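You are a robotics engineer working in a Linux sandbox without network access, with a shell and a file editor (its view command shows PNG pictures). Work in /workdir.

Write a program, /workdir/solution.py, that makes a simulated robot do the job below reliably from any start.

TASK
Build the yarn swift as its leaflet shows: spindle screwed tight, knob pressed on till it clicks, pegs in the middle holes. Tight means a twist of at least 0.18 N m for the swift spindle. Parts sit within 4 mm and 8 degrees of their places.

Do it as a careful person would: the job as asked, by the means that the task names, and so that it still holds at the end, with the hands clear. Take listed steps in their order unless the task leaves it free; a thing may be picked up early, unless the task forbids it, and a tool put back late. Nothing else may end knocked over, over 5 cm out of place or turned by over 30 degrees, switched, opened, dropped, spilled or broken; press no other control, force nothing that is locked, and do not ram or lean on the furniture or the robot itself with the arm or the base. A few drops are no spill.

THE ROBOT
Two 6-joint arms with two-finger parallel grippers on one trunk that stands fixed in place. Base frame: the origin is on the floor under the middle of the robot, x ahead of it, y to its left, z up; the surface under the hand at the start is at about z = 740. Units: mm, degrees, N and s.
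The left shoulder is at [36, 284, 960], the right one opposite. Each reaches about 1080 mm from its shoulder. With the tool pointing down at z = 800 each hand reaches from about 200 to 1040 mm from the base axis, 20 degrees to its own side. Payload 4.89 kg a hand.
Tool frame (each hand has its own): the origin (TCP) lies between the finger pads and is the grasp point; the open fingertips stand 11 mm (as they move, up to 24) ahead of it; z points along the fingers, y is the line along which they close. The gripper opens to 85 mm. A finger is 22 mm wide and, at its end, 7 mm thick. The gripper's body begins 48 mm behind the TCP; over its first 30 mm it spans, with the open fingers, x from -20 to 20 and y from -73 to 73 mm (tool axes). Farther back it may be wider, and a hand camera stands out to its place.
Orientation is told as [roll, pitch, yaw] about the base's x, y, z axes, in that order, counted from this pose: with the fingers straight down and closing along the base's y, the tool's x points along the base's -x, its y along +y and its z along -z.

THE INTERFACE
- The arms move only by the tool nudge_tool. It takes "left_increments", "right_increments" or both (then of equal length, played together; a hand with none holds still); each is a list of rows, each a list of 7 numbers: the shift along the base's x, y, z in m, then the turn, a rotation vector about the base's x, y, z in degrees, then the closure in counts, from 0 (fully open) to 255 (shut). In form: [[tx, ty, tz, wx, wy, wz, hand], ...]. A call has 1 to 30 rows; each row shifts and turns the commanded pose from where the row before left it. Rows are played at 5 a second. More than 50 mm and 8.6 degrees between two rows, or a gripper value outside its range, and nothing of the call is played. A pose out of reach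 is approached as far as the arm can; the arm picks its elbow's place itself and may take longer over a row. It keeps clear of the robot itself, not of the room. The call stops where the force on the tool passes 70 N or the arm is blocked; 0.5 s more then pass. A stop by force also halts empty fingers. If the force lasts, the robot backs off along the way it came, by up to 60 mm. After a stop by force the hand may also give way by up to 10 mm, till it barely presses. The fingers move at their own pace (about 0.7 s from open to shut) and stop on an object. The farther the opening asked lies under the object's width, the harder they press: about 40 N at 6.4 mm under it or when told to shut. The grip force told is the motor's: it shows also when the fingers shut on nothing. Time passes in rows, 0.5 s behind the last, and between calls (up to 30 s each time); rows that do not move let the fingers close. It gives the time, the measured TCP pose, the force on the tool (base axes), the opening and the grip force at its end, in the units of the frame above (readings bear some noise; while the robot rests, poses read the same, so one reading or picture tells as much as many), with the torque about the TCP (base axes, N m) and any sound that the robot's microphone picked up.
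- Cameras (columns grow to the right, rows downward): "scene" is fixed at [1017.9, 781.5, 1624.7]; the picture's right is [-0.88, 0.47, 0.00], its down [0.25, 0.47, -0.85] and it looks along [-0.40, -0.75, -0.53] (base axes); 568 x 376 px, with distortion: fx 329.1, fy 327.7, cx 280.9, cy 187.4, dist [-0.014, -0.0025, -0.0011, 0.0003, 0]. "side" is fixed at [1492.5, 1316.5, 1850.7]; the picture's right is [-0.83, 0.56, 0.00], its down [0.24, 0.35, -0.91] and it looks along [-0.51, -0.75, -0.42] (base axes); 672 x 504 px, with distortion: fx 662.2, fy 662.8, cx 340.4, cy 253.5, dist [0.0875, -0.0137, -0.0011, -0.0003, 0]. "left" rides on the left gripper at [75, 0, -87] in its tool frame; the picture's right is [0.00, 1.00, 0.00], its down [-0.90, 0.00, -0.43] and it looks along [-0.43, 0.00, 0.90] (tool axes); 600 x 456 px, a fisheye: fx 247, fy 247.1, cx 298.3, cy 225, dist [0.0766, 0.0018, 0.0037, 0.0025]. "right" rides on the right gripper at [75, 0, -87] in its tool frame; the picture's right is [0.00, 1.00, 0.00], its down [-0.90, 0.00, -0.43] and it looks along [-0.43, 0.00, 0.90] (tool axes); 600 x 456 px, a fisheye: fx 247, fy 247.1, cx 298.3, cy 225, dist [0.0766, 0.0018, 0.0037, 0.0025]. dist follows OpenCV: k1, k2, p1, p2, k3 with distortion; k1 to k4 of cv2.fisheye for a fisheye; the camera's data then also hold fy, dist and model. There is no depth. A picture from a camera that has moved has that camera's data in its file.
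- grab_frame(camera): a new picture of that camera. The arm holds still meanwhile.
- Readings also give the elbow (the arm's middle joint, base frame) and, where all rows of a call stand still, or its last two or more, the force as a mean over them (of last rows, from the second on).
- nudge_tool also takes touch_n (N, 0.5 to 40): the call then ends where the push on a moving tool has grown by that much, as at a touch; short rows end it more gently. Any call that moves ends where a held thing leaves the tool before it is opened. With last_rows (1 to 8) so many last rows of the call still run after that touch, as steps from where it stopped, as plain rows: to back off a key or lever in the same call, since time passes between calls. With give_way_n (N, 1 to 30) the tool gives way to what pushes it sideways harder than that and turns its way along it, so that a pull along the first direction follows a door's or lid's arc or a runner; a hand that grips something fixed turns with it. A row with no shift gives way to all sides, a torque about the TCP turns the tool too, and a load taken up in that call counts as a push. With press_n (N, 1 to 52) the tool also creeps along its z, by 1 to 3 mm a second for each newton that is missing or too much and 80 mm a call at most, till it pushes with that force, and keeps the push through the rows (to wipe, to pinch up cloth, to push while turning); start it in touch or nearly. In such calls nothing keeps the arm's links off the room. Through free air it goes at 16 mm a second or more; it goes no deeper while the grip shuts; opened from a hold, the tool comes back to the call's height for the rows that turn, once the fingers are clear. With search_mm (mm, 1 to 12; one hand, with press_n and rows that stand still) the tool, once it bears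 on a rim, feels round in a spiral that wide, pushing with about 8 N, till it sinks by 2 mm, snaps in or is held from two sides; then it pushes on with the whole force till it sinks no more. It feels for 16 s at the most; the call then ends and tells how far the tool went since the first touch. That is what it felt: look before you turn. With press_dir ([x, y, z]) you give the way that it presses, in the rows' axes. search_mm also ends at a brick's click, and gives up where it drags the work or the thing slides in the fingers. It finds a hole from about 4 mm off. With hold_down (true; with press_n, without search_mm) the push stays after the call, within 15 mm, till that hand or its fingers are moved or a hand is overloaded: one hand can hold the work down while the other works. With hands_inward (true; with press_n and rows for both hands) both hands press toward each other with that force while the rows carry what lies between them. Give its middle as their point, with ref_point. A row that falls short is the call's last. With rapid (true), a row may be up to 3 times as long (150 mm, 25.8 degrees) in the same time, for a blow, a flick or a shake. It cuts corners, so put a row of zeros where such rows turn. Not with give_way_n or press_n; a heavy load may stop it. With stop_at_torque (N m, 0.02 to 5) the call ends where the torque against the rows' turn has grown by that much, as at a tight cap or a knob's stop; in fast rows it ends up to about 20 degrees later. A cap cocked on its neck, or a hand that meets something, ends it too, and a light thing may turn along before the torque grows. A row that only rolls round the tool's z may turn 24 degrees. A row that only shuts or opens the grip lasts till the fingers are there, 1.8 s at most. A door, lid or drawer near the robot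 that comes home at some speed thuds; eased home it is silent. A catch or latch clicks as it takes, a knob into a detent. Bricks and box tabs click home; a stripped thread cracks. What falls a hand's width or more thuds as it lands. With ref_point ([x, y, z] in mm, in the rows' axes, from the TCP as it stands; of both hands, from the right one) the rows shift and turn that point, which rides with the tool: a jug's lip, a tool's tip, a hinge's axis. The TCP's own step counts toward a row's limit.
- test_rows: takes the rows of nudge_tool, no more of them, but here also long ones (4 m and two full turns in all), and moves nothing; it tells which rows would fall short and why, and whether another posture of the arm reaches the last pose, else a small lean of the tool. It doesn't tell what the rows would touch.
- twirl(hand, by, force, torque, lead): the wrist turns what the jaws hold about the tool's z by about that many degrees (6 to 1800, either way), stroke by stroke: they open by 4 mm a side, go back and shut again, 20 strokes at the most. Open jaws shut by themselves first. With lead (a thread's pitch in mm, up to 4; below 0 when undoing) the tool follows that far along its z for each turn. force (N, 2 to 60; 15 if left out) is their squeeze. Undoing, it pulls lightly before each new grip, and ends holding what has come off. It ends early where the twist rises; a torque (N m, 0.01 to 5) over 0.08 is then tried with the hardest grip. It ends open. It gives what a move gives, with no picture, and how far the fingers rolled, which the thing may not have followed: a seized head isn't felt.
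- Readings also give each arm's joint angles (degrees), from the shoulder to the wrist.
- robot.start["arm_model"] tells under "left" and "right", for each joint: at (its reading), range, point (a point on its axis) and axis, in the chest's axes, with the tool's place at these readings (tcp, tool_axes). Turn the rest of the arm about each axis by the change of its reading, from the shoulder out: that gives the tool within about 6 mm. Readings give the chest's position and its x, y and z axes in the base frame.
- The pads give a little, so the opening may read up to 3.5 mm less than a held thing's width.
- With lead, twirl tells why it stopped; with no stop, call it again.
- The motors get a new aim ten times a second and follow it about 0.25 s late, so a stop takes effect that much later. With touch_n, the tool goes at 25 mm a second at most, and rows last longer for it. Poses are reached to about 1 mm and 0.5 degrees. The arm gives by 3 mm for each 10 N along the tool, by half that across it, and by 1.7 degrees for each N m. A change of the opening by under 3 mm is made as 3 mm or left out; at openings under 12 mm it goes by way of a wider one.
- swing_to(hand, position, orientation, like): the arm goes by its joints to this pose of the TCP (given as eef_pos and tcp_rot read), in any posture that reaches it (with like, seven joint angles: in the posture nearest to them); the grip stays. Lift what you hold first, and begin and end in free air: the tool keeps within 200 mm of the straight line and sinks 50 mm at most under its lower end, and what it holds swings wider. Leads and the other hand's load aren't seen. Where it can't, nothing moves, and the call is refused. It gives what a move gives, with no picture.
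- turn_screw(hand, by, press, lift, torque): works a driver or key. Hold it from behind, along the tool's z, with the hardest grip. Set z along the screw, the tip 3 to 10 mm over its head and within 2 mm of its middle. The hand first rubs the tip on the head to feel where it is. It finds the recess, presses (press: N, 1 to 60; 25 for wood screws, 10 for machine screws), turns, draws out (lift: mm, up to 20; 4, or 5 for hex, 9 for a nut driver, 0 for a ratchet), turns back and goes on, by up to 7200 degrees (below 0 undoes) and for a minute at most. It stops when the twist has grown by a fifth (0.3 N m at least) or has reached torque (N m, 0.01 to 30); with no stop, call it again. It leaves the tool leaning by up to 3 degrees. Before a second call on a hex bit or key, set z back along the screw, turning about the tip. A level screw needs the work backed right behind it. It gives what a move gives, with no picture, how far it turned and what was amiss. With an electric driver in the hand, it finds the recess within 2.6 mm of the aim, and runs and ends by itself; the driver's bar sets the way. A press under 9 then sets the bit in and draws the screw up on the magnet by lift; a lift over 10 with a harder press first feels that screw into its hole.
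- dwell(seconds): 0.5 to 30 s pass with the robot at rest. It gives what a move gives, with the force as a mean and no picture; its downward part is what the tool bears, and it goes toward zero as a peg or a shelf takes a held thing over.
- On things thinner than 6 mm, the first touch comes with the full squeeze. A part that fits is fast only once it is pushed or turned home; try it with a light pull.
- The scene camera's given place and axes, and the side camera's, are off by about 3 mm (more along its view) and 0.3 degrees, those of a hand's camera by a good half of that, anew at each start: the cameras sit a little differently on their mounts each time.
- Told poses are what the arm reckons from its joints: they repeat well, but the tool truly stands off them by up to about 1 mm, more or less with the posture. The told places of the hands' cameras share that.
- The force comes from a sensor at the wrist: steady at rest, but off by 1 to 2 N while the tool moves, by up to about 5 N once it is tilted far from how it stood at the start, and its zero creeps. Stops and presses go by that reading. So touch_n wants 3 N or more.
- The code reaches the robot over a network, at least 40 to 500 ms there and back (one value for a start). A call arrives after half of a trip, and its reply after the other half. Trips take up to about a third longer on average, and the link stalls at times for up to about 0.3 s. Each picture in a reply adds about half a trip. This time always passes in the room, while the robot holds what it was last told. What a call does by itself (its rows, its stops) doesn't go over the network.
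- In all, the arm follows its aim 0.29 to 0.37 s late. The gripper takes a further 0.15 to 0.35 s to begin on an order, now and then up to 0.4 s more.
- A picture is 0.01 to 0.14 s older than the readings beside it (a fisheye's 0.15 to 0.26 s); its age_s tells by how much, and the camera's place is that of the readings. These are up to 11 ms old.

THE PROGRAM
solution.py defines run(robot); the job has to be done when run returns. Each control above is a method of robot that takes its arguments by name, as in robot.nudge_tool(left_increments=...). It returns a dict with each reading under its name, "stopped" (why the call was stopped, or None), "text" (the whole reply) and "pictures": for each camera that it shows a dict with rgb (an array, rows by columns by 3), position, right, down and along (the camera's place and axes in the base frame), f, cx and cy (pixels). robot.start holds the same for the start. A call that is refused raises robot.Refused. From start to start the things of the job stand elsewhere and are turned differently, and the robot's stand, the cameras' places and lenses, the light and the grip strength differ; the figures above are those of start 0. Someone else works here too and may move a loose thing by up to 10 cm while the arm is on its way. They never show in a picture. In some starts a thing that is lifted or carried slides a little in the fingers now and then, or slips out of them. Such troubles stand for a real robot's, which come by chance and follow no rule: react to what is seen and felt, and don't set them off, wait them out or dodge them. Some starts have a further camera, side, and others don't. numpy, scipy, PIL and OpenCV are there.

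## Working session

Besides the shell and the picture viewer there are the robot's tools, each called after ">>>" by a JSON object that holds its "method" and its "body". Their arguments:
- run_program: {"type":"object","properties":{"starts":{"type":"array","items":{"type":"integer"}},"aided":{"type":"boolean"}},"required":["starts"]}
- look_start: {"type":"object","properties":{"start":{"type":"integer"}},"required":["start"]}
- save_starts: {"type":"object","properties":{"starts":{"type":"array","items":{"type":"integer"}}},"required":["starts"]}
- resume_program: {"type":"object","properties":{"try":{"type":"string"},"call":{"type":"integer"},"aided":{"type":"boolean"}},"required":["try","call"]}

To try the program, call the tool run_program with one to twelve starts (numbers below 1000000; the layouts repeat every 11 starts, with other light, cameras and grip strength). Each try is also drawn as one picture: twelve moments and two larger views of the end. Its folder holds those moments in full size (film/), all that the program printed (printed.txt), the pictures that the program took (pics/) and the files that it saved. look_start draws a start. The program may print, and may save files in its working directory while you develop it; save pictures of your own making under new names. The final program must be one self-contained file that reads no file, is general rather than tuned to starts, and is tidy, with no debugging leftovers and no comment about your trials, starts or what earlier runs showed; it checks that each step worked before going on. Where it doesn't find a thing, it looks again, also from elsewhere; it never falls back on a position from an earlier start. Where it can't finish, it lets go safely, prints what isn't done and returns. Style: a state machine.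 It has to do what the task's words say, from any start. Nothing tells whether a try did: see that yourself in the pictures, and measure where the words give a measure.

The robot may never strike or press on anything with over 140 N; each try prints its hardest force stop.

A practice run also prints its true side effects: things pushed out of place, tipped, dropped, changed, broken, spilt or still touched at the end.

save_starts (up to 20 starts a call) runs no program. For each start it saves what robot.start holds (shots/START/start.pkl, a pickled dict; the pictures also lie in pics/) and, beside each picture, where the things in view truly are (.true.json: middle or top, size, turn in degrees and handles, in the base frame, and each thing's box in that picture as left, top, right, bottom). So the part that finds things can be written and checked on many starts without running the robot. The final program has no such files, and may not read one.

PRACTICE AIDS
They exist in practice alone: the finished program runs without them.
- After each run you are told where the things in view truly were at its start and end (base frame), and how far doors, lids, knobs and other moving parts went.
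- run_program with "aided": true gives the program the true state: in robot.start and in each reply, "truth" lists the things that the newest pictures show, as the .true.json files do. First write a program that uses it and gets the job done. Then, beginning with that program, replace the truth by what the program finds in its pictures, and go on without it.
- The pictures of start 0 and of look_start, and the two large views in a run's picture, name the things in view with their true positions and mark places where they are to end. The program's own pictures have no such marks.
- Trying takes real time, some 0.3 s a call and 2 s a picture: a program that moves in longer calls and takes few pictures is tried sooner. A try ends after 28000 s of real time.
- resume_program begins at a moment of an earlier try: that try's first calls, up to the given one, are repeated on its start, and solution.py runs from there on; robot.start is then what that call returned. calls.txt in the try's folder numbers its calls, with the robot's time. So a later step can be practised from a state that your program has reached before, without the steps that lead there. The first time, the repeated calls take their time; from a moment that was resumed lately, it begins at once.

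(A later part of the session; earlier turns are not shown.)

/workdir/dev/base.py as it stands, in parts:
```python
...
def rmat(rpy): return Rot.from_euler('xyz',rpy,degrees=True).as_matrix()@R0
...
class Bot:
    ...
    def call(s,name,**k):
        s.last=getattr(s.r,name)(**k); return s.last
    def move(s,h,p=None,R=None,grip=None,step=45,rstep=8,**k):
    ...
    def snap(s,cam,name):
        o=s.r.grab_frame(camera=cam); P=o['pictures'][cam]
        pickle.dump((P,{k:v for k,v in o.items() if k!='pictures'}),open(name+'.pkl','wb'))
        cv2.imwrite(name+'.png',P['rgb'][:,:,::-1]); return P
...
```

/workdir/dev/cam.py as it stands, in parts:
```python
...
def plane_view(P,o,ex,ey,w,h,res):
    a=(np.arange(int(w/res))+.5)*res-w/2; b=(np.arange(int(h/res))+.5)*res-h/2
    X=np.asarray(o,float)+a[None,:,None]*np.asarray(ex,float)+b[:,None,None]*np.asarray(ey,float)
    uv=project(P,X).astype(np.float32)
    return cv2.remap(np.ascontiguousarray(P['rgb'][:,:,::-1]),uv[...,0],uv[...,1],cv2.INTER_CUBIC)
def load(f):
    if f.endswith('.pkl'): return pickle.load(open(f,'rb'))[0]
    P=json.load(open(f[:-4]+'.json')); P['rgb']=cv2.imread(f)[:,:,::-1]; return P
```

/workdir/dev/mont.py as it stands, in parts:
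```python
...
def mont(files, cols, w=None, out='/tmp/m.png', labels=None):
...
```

View /tmp/m1.png

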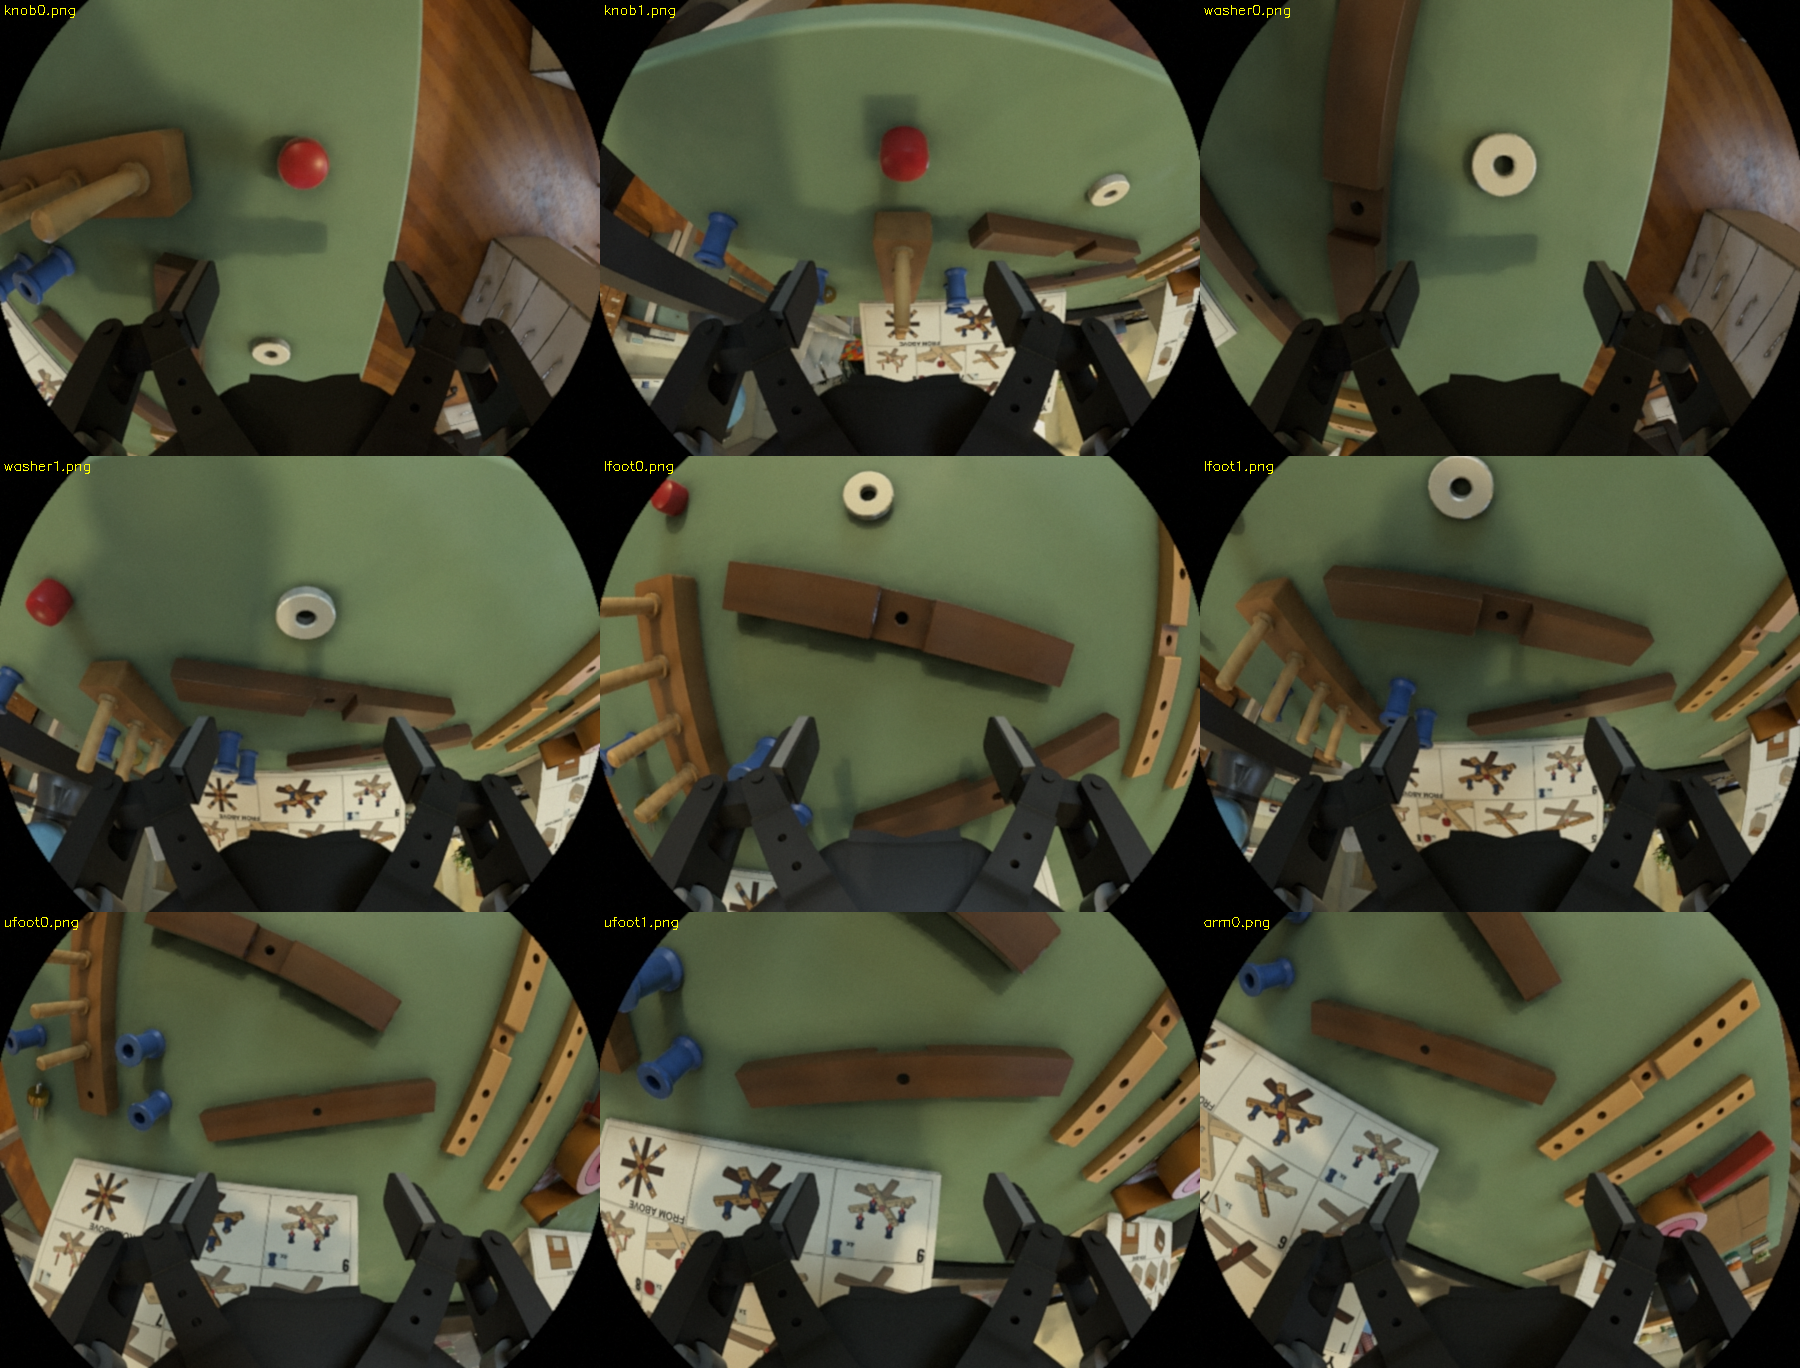

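View /tmp/m.png

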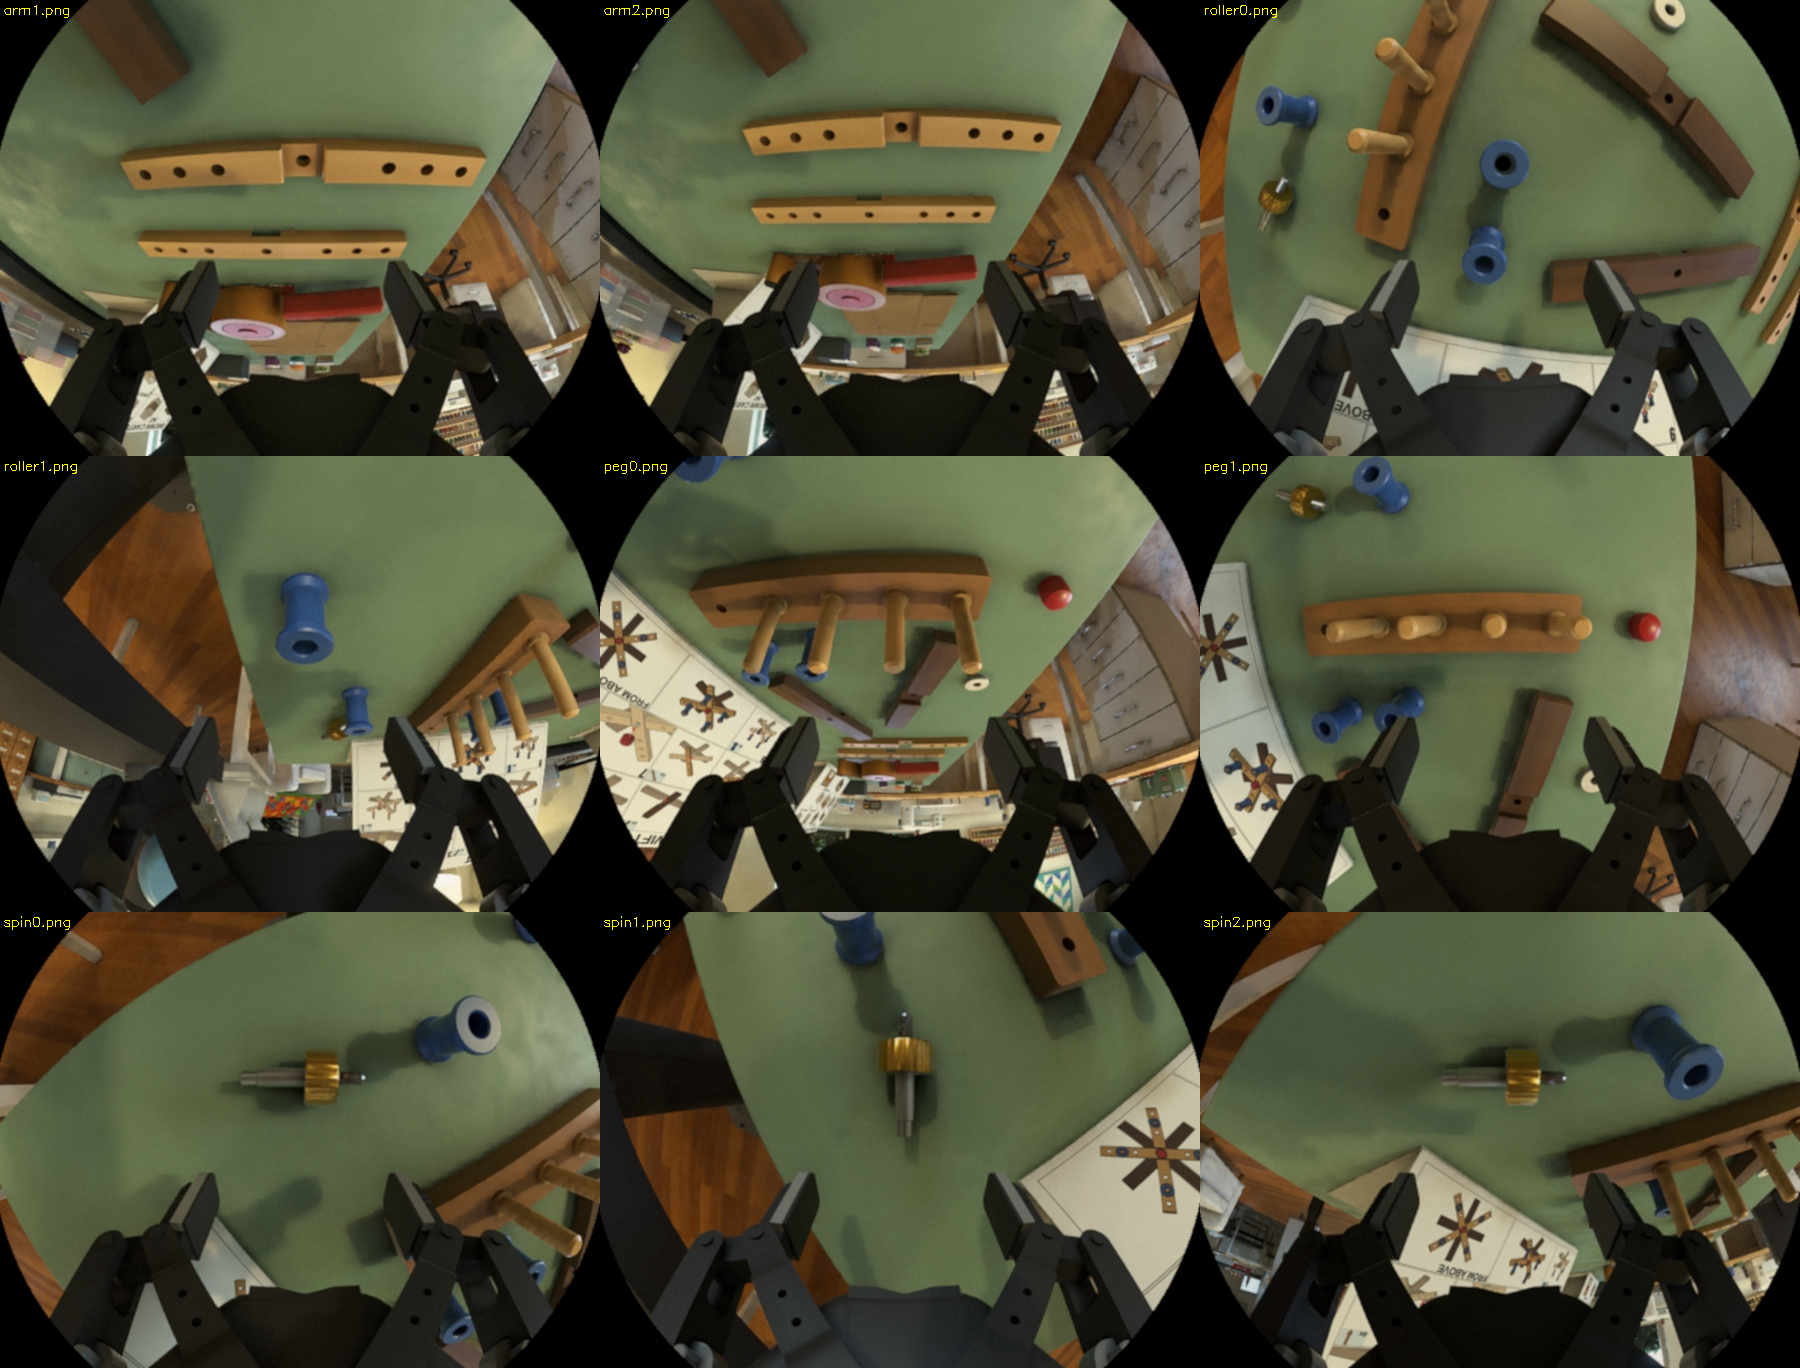

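```bash
cd /workdir; cat > /tmp/a.py <<'E'
import sys; sys.path.insert(0,'/workdir/dev')
from cam import *; from mont import mont
D='/workdir/runs/003_start0/'
def tv(n,c,yaw,w,h,res,vert=False):
    a=np.radians(yaw); ex=np.array([np.cos(a),np.sin(a),0]); ey=np.array([np.sin(a),-np.cos(a),0])
    if vert: ey=np.array([0,0,-1.])
    im=plane_view(load(D+n+'.pkl'),c,ex,ey,w,h,res); im=np.clip(im*1.5,0,255).astype(np.uint8)
    for x in np.arange(-(w//20)*10,w/2,10):
        u=int((x+w/2)/res); cv2.line(im,(u,0),(u,8),(255,255,255),1); cv2.putText(im,str(int(x)),(u-8,im.shape[0]-4),0,0.3,(255,255,255)); cv2.line(im,(u,im.shape[0]-22),(u,im.shape[0]-14),(255,255,255),1)
    for y in np.arange(-(h//20)*10,h/2,10):
        v=int((y+h/2)/res); cv2.line(im,(0,v),(8,v),(255,255,255),1); cv2.putText(im,str(int(y)),(10,v+4),0,0.3,(255,255,255))
    return im
ims=[tv('lfoot0',[703,-40,760],167,300,60,.2),tv('lfoot0',[703,-40,750],167,300,60,.2),tv('ufoot1',[779,-172,760],23,300,60,.2),tv('arm1',[948,-43,756],-89,300,60,.2),tv('peg1',[525,-110,766],-89,300,60,.2)]
mont(ims,1,out='/tmp/m1.png')
ims=[tv('spin0',[403,-243,755],65,90,60,.15),tv('spin1',[403,-243,755],65,90,60,.15),tv('spin2',[403,-243,755],65,90,60,.15),
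tv('washer0',[681,42,748],0,90,60,.15),tv('knob0',[523,67,755],0,90,60,.15),tv('knob1',[523,67,750],0,90,60,.15,True),tv('roller0',[597,-144,785],0,90,60,.15),tv('roller1',[354,-18,762.5],0,90,60,.15,True),tv('peg0',[525,-65,796],90,90,80,.15,True),]
mont(ims,3)
E
python3 /tmp/a.py
```

```text
(no output)
```

View /tmp/m1.png

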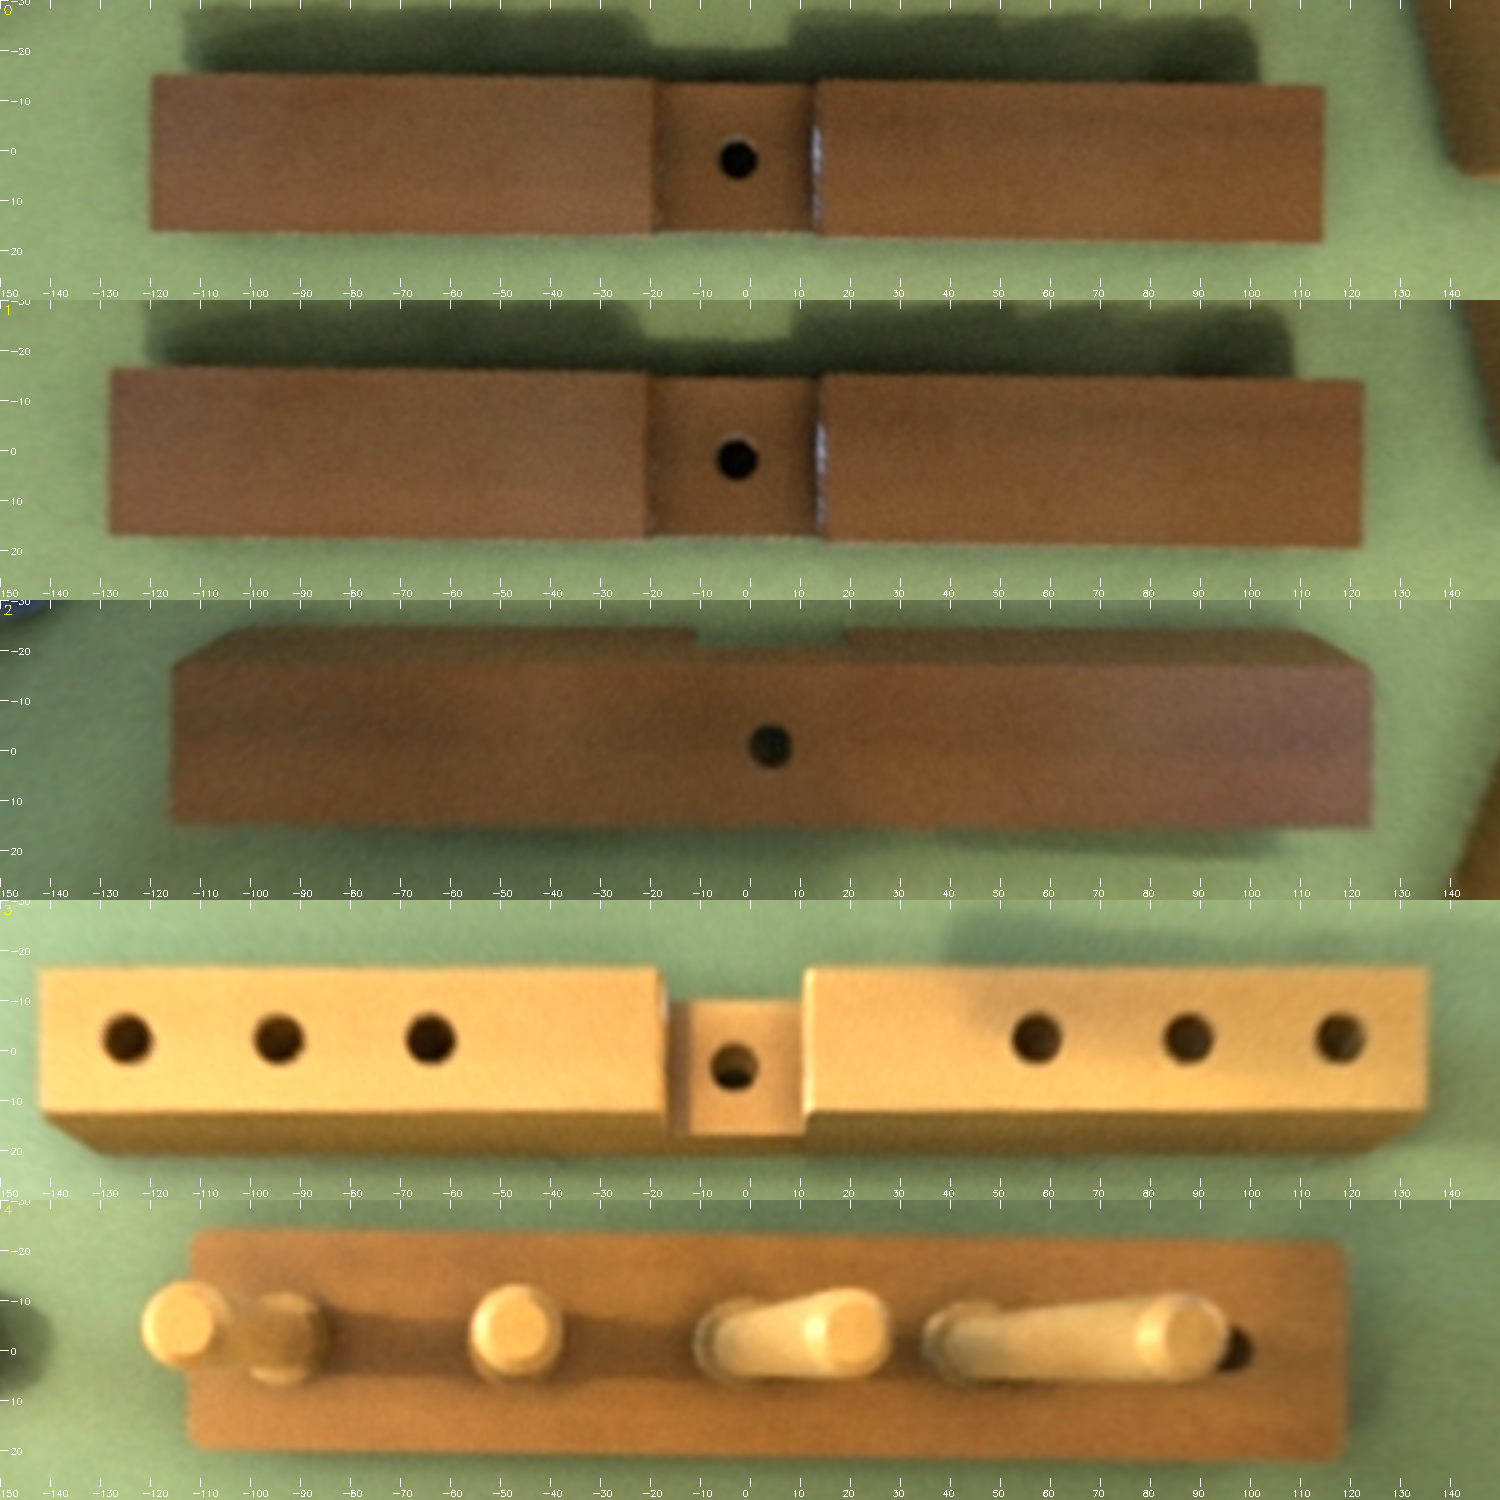

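View /tmp/m.png

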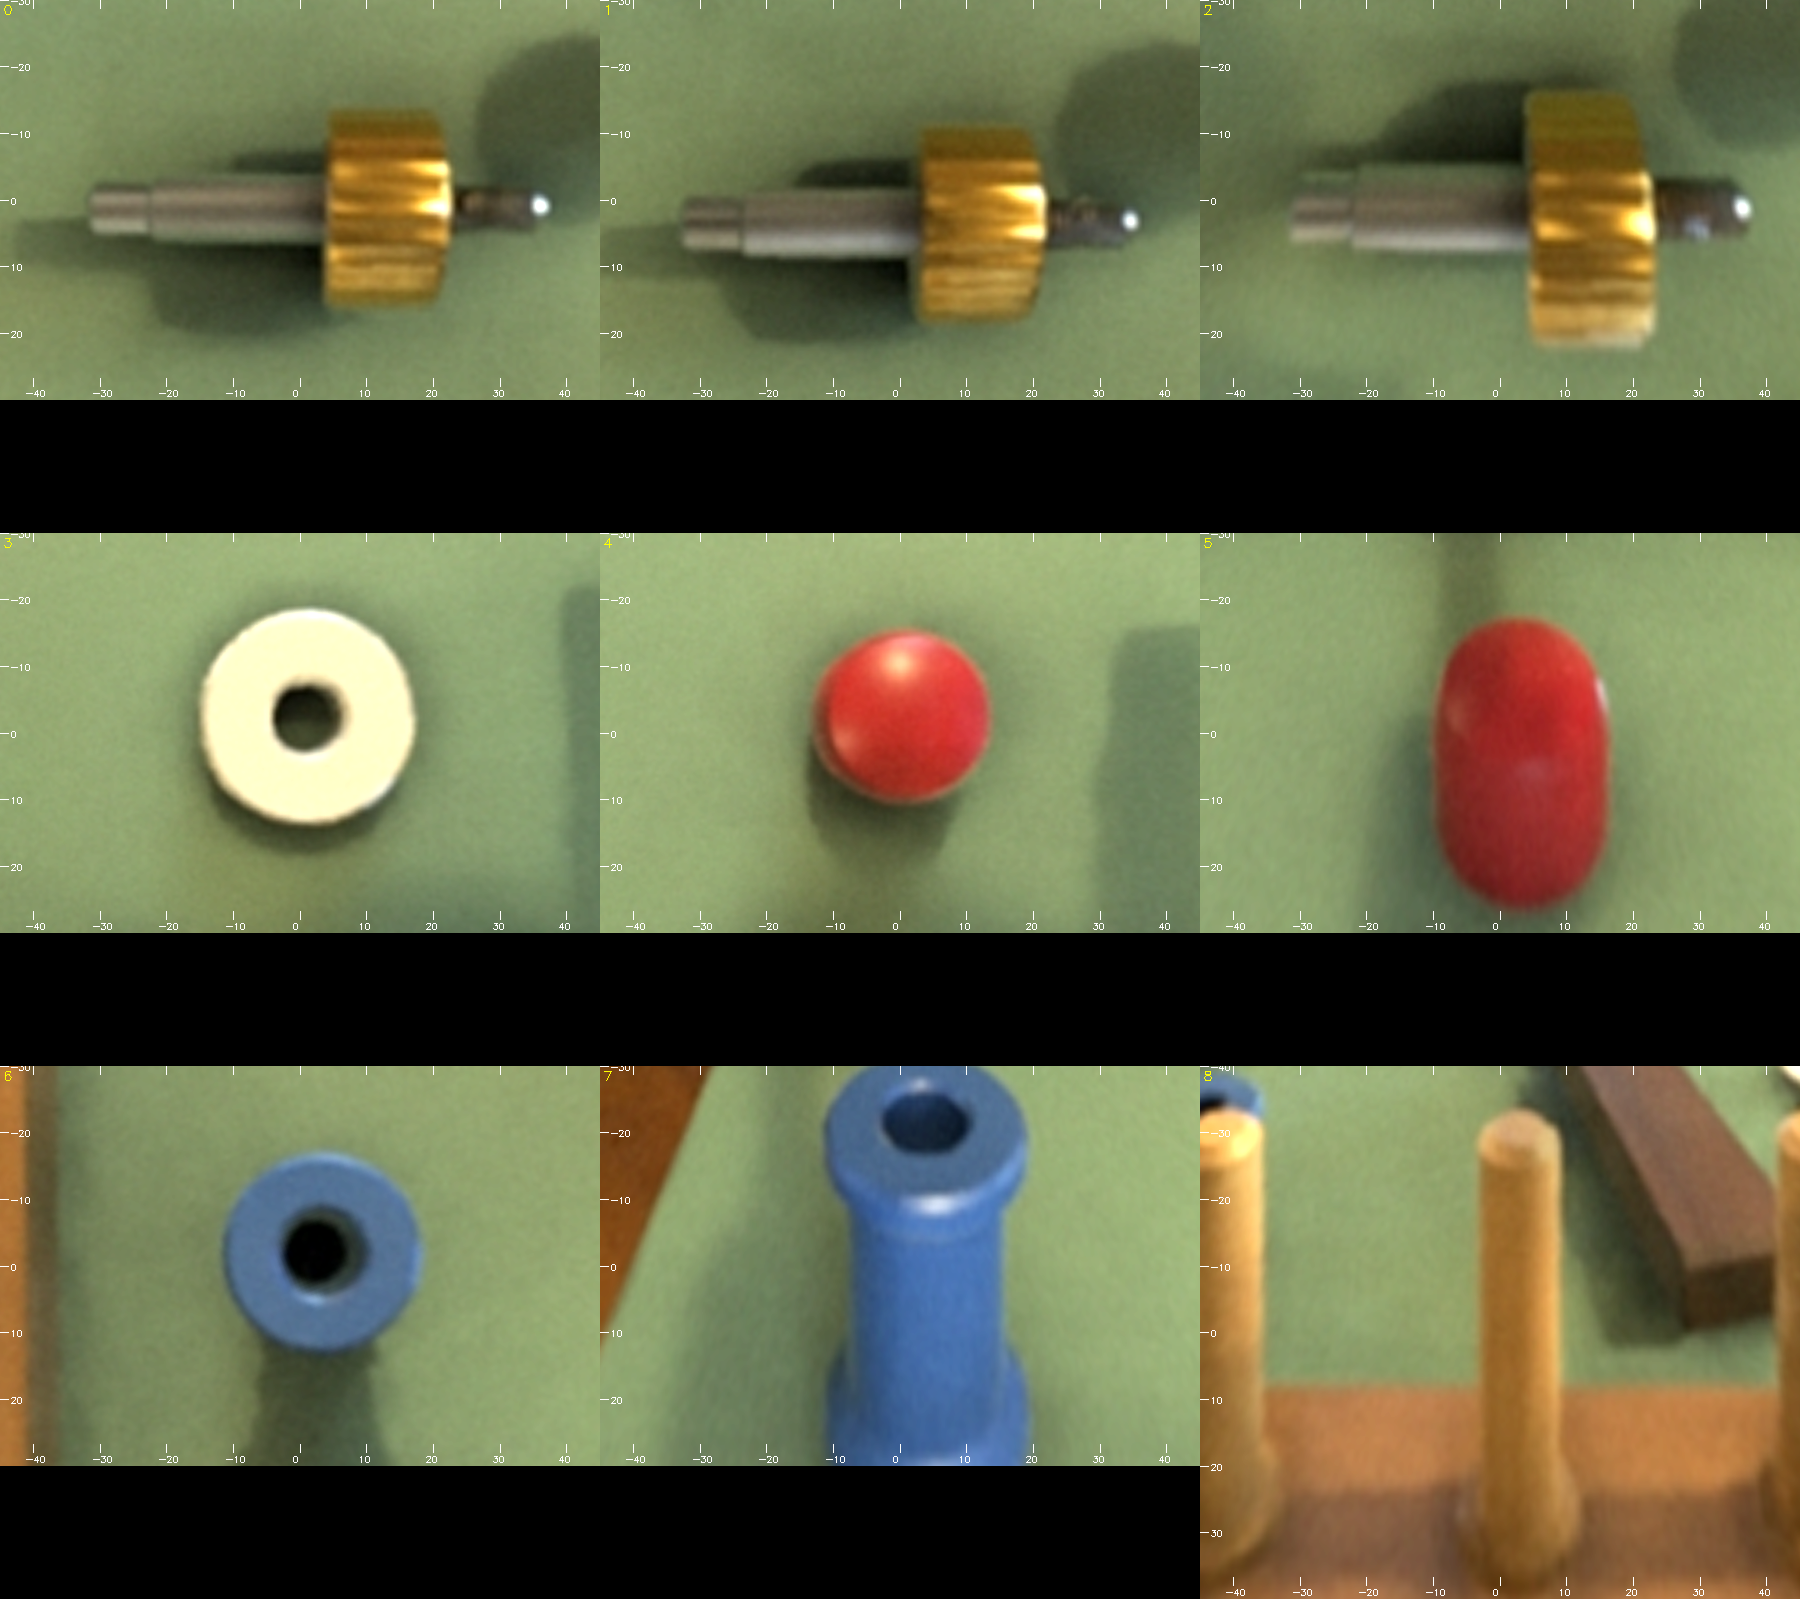

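```bash
cd /workdir; cat dev/base.py > solution.py; cat >> solution.py <<'E'
def run(robot):
    b=Bot(robot); h='left'
    b.move('right',[684,-338,1150]); b.move('right',[450,-620,1200])
    def pr(tag): 
        o=b.last; print(tag,o['t'],o[h+'_eef_pos'],o[h+'_tcp_rot'],o[h+'_force'],o[h+'_moment'],o[h+'_finger_gap'],o[h+'_gripper_force'],o['stopped'])
    for tgt,yaw in (([800,60,850],0),([600,60,820],-90),([420,40,830],30)):
        for i in range(4):
            b.move(h,tgt,rmat([0,0,yaw])); pr(f'to {tgt}')
        b.call('dwell',seconds=1); pr('dwell')
        for d in (0,0,0.2,0.2,0.2,0.2,-0.2,-0.2,-0.2,-0.2,0.5,0.5,-0.5,-0.5,1,-1):
            b.call('nudge_tool',left_increments=[[d/1000,0,0,0,0,0,0]]); pr(f'dx {d}')
    b.move(h,[430,50,800],rmat([0,0,0]))
    for g in (0,50,100,140,170,200,225,255):
        b.move(h,[430,50,772],rmat([0,0,0]),grip=g); b.call('nudge_tool',left_increments=[[0,0,0,0,0,0,g]]*3); pr(f'grip {g}')
        b.snap(h,f'g{g}')
        b.call('nudge_tool',left_increments=[[0,0,-.001,0,0,0,g]]*28,touch_n=4); pr('touch')
        b.call('dwell',seconds=0.5); pr('dwell')
    print(b.last['text'])
    b.move(h,[430,50,850],grip=0)
    o=robot.test_rows(left_increments=[[.6,0,0,0,0,0,0]]); print(o)
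    k=0
    for z in (790,850):
      for yaw in (-180,-135,-90,-45,0,45,90,135):
        b.move(h,[681,42,z],rmat([0,0,yaw])) if k else (b.move(h,[681,42,900],rmat([0,0,-90])),b.move(h,[681,42,900],rmat([0,0,yaw])),b.move(h,[681,42,z]))
        b.snap(h,f'cal{k:02d}'); k+=1
      b.move(h,[681,42,850],rmat([0,0,0])); b.move(h,[681,42,850],rmat([0,0,-100]))
E
```

```text
(no output)
```

>>> {"method": "run_program", "body": {"starts": [0], "aided": true}}

```text
start 0: the program ran to its end; ended at 203 s after 146 calls; force stops 0; side effects: none; picture: runs/004_start0/film.png
truly, at the start (base frame, mm): lower swift foot middle [703.0, -40.0, 750.0], turned 167.0 degrees; upper swift foot middle [779.0, -172.0, 750.0], turned 23.0 degrees; bearing washer middle [681.0, 42.0, 744.0], turned 103.0 degrees; swift arm middle [948.0, -43.0, 748.0], turned -89.0 degrees; swift arm middle [1050.0, -77.0, 748.0], turned -89.0 degrees; swift peg middle [524.0, -20.0, 788.0], turned -179.0 degrees; yarn roller middle [597.0, -144.0, 762.0], turned -145.0 degrees; swift peg middle [525.0, -65.0, 788.0], turned -179.0 degrees; yarn roller middle [607.0, -209.0, 762.0], turned -23.0 degrees; swift peg middle [525.0, -110.0, 788.0], turned -179.0 degrees; yarn roller middle [354.0, -18.0, 762.0], turned -67.0 degrees; swift peg middle [526.0, -155.0, 788.0], turned -179.0 degrees; yarn roller middle [413.0, -154.0, 762.0], turned -66.0 degrees; swift spindle middle [403.0, -243.0, 755.0], turned -25.0 degrees; swift knob middle [523.0, 67.0, 750.0], turned 121.0 degrees; yarn swift leaflet middle [668.0, -400.0, 873.0], turned -172.0 degrees
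truly, at the end (base frame, mm): lower swift foot middle [703.0, -40.0, 750.0], turned 167.0 degrees; upper swift foot middle [779.0, -172.0, 750.0], turned 23.0 degrees; bearing washer middle [681.0, 42.0, 744.0], turned 103.0 degrees; swift arm middle [948.0, -43.0, 748.0], turned -89.0 degrees; swift arm middle [1050.0, -77.0, 748.0], turned -89.0 degrees; swift peg middle [524.0, -20.0, 788.0], turned -179.0 degrees; yarn roller middle [597.0, -144.0, 762.0], turned -145.0 degrees; swift peg middle [525.0, -65.0, 788.0], turned -179.0 degrees; yarn roller middle [607.0, -209.0, 762.0], turned -23.0 degrees; swift peg middle [525.0, -110.0, 788.0], turned -179.0 degrees; yarn roller middle [354.0, -18.0, 762.0], turned -67.0 degrees; swift peg middle [526.0, -155.0, 788.0], turned -179.0 degrees; yarn roller middle [413.0, -154.0, 762.0], turned -66.0 degrees; swift spindle middle [403.0, -243.0, 755.0], turned -25.0 degrees; swift knob middle [523.0, 67.0, 750.0], turned 121.0 degrees; peg block middle [525.0, -115.0, 753.0], turned -179.0 degrees
last pose from here)', 'left hand would fall short': 'row 1 (row 1: joint 3 at its end (1 is at the shoulder); short by 131.0 mm and 0.0 degrees; no clear posture reaches the last pose from here)', 'truth': [{'name': 'lower swift foot', 'centre': [703.0, -40.0, 750.0], 'size': [240.0, 32.0, 20.0], 'yaw': 167.0, 'tilt': 0, 'foot_top_z': [740.0, 760.0]}, {'name': 'upper swift foot', 'centre': [779.0, -172.0, 750.0], 'size': [240.0, 32.0, 20.0], 'yaw': 23.0, 'tilt': 0, 'foot_top_z': [740.0, 760.0]}, {'name': 'bearing washer', 'centre': [681.0, 42.0, 744.0], 'size': [32.0, 30.0, 8.0], 'yaw': 103.0, 'tilt': 0, 'foot_top_z': [740.0, 748.0]}, {'name': 'swift arm', 'centre': [948.0, -43.0, 748.0], 'size': [280.0, 28.0, 16.0], 'yaw':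 -89.0, 'tilt': 0, 'foot_top_z': [740.0, 756.0]}, {'name': 'swift arm', 'centre': [1050.0, -77.0, 748.0], 'size': [280.0, 28.0, 16.0], 'yaw': -89.0, 'tilt': 180, 'foot_top_z': [740.0, 756.0]}, {'name': 'swift peg', 'centre': [524.0, -20.0, 788.0], 'size': [18.0, 18.0, 75.0], 'yaw': -179.0, 'tilt': 0, 'foot_top_z': [751.0, 826.0]}, {'name': 'yarn roller', 'centre': [597.0, -144.0, 762.0], 'size': [30.0, 30.0, 45.0], 'yaw': -145.0, 'tilt': 0, 'foot_top_z': [740.0, 785.0]}, {'name': 'swift peg', 'centre': [525.0, -65.0, 788.0], 'size': [18.0, 18.0, 75.0], 'yaw': -179.0, 'tilt': 0, 'foot_top_z': [751.0, 826.0]}, {'name': 'yarn roller', 'centre': [607.0, -209.0, 762.0], 'size': [30.0, 30.0, 45.0], 'yaw': -23.0, 'tilt': 0, 'foot_top_z': [740.0, 785.0]}, {'name': 'swift peg', 'centre': [525.0, -110.0, 788.0], 'size': [18.0, 18.0, 75.0], 'yaw': -179.0, 'tilt': 0, 'foot_top_z': [751.0, 826.0]}, {'name': 'yarn roller', 'centre': [354.0, -18.0, 762.0], 'size': [30.0, 30.0, 45.0], 'yaw': -67.0, 'tilt': 0, 'foot_top_z': [740.0, 785.0]}, {'name': 'swift peg', 'centre': [526.0, -155.0, 788.0], 'size': [18.0, 18.0, 75.0], 'yaw': -179.0, 'tilt': 0, 'foot_top_z': [751.0, 826.0]}, {'name': 'yarn roller', 'centre': [413.0, -154.0, 762.0], 'size': [30.0, 30.0, 45.0], 'yaw': -66.0, 'tilt': 0, 'foot_top_z': [740.0, 785.0]}, {'name': 'swift spindle', 'centre': [403.0, -243.0, 755.0], 'size': [30.0, 29.0, 67.0], 'yaw': -25.0, 'tilt': 90, 'foot_top_z': [740.0, 769.0]}, {'name': 'swift knob', 'centre': [523.0, 67.0, 750.0], 'size': [26.0, 25.0, 20.0], 'yaw': 121.0, 'tilt': 0, 'foot_top_z': [740.0, 760.0]}, {'name': 'peg block', 'centre': [525.0, -115.0, 753.0], 'size': [44.0, 230.0, 26.0], 'yaw': -179.0, 'tilt': 0, 'foot_top_z': [740.0, 766.0]}], 'pictures': {}}
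```

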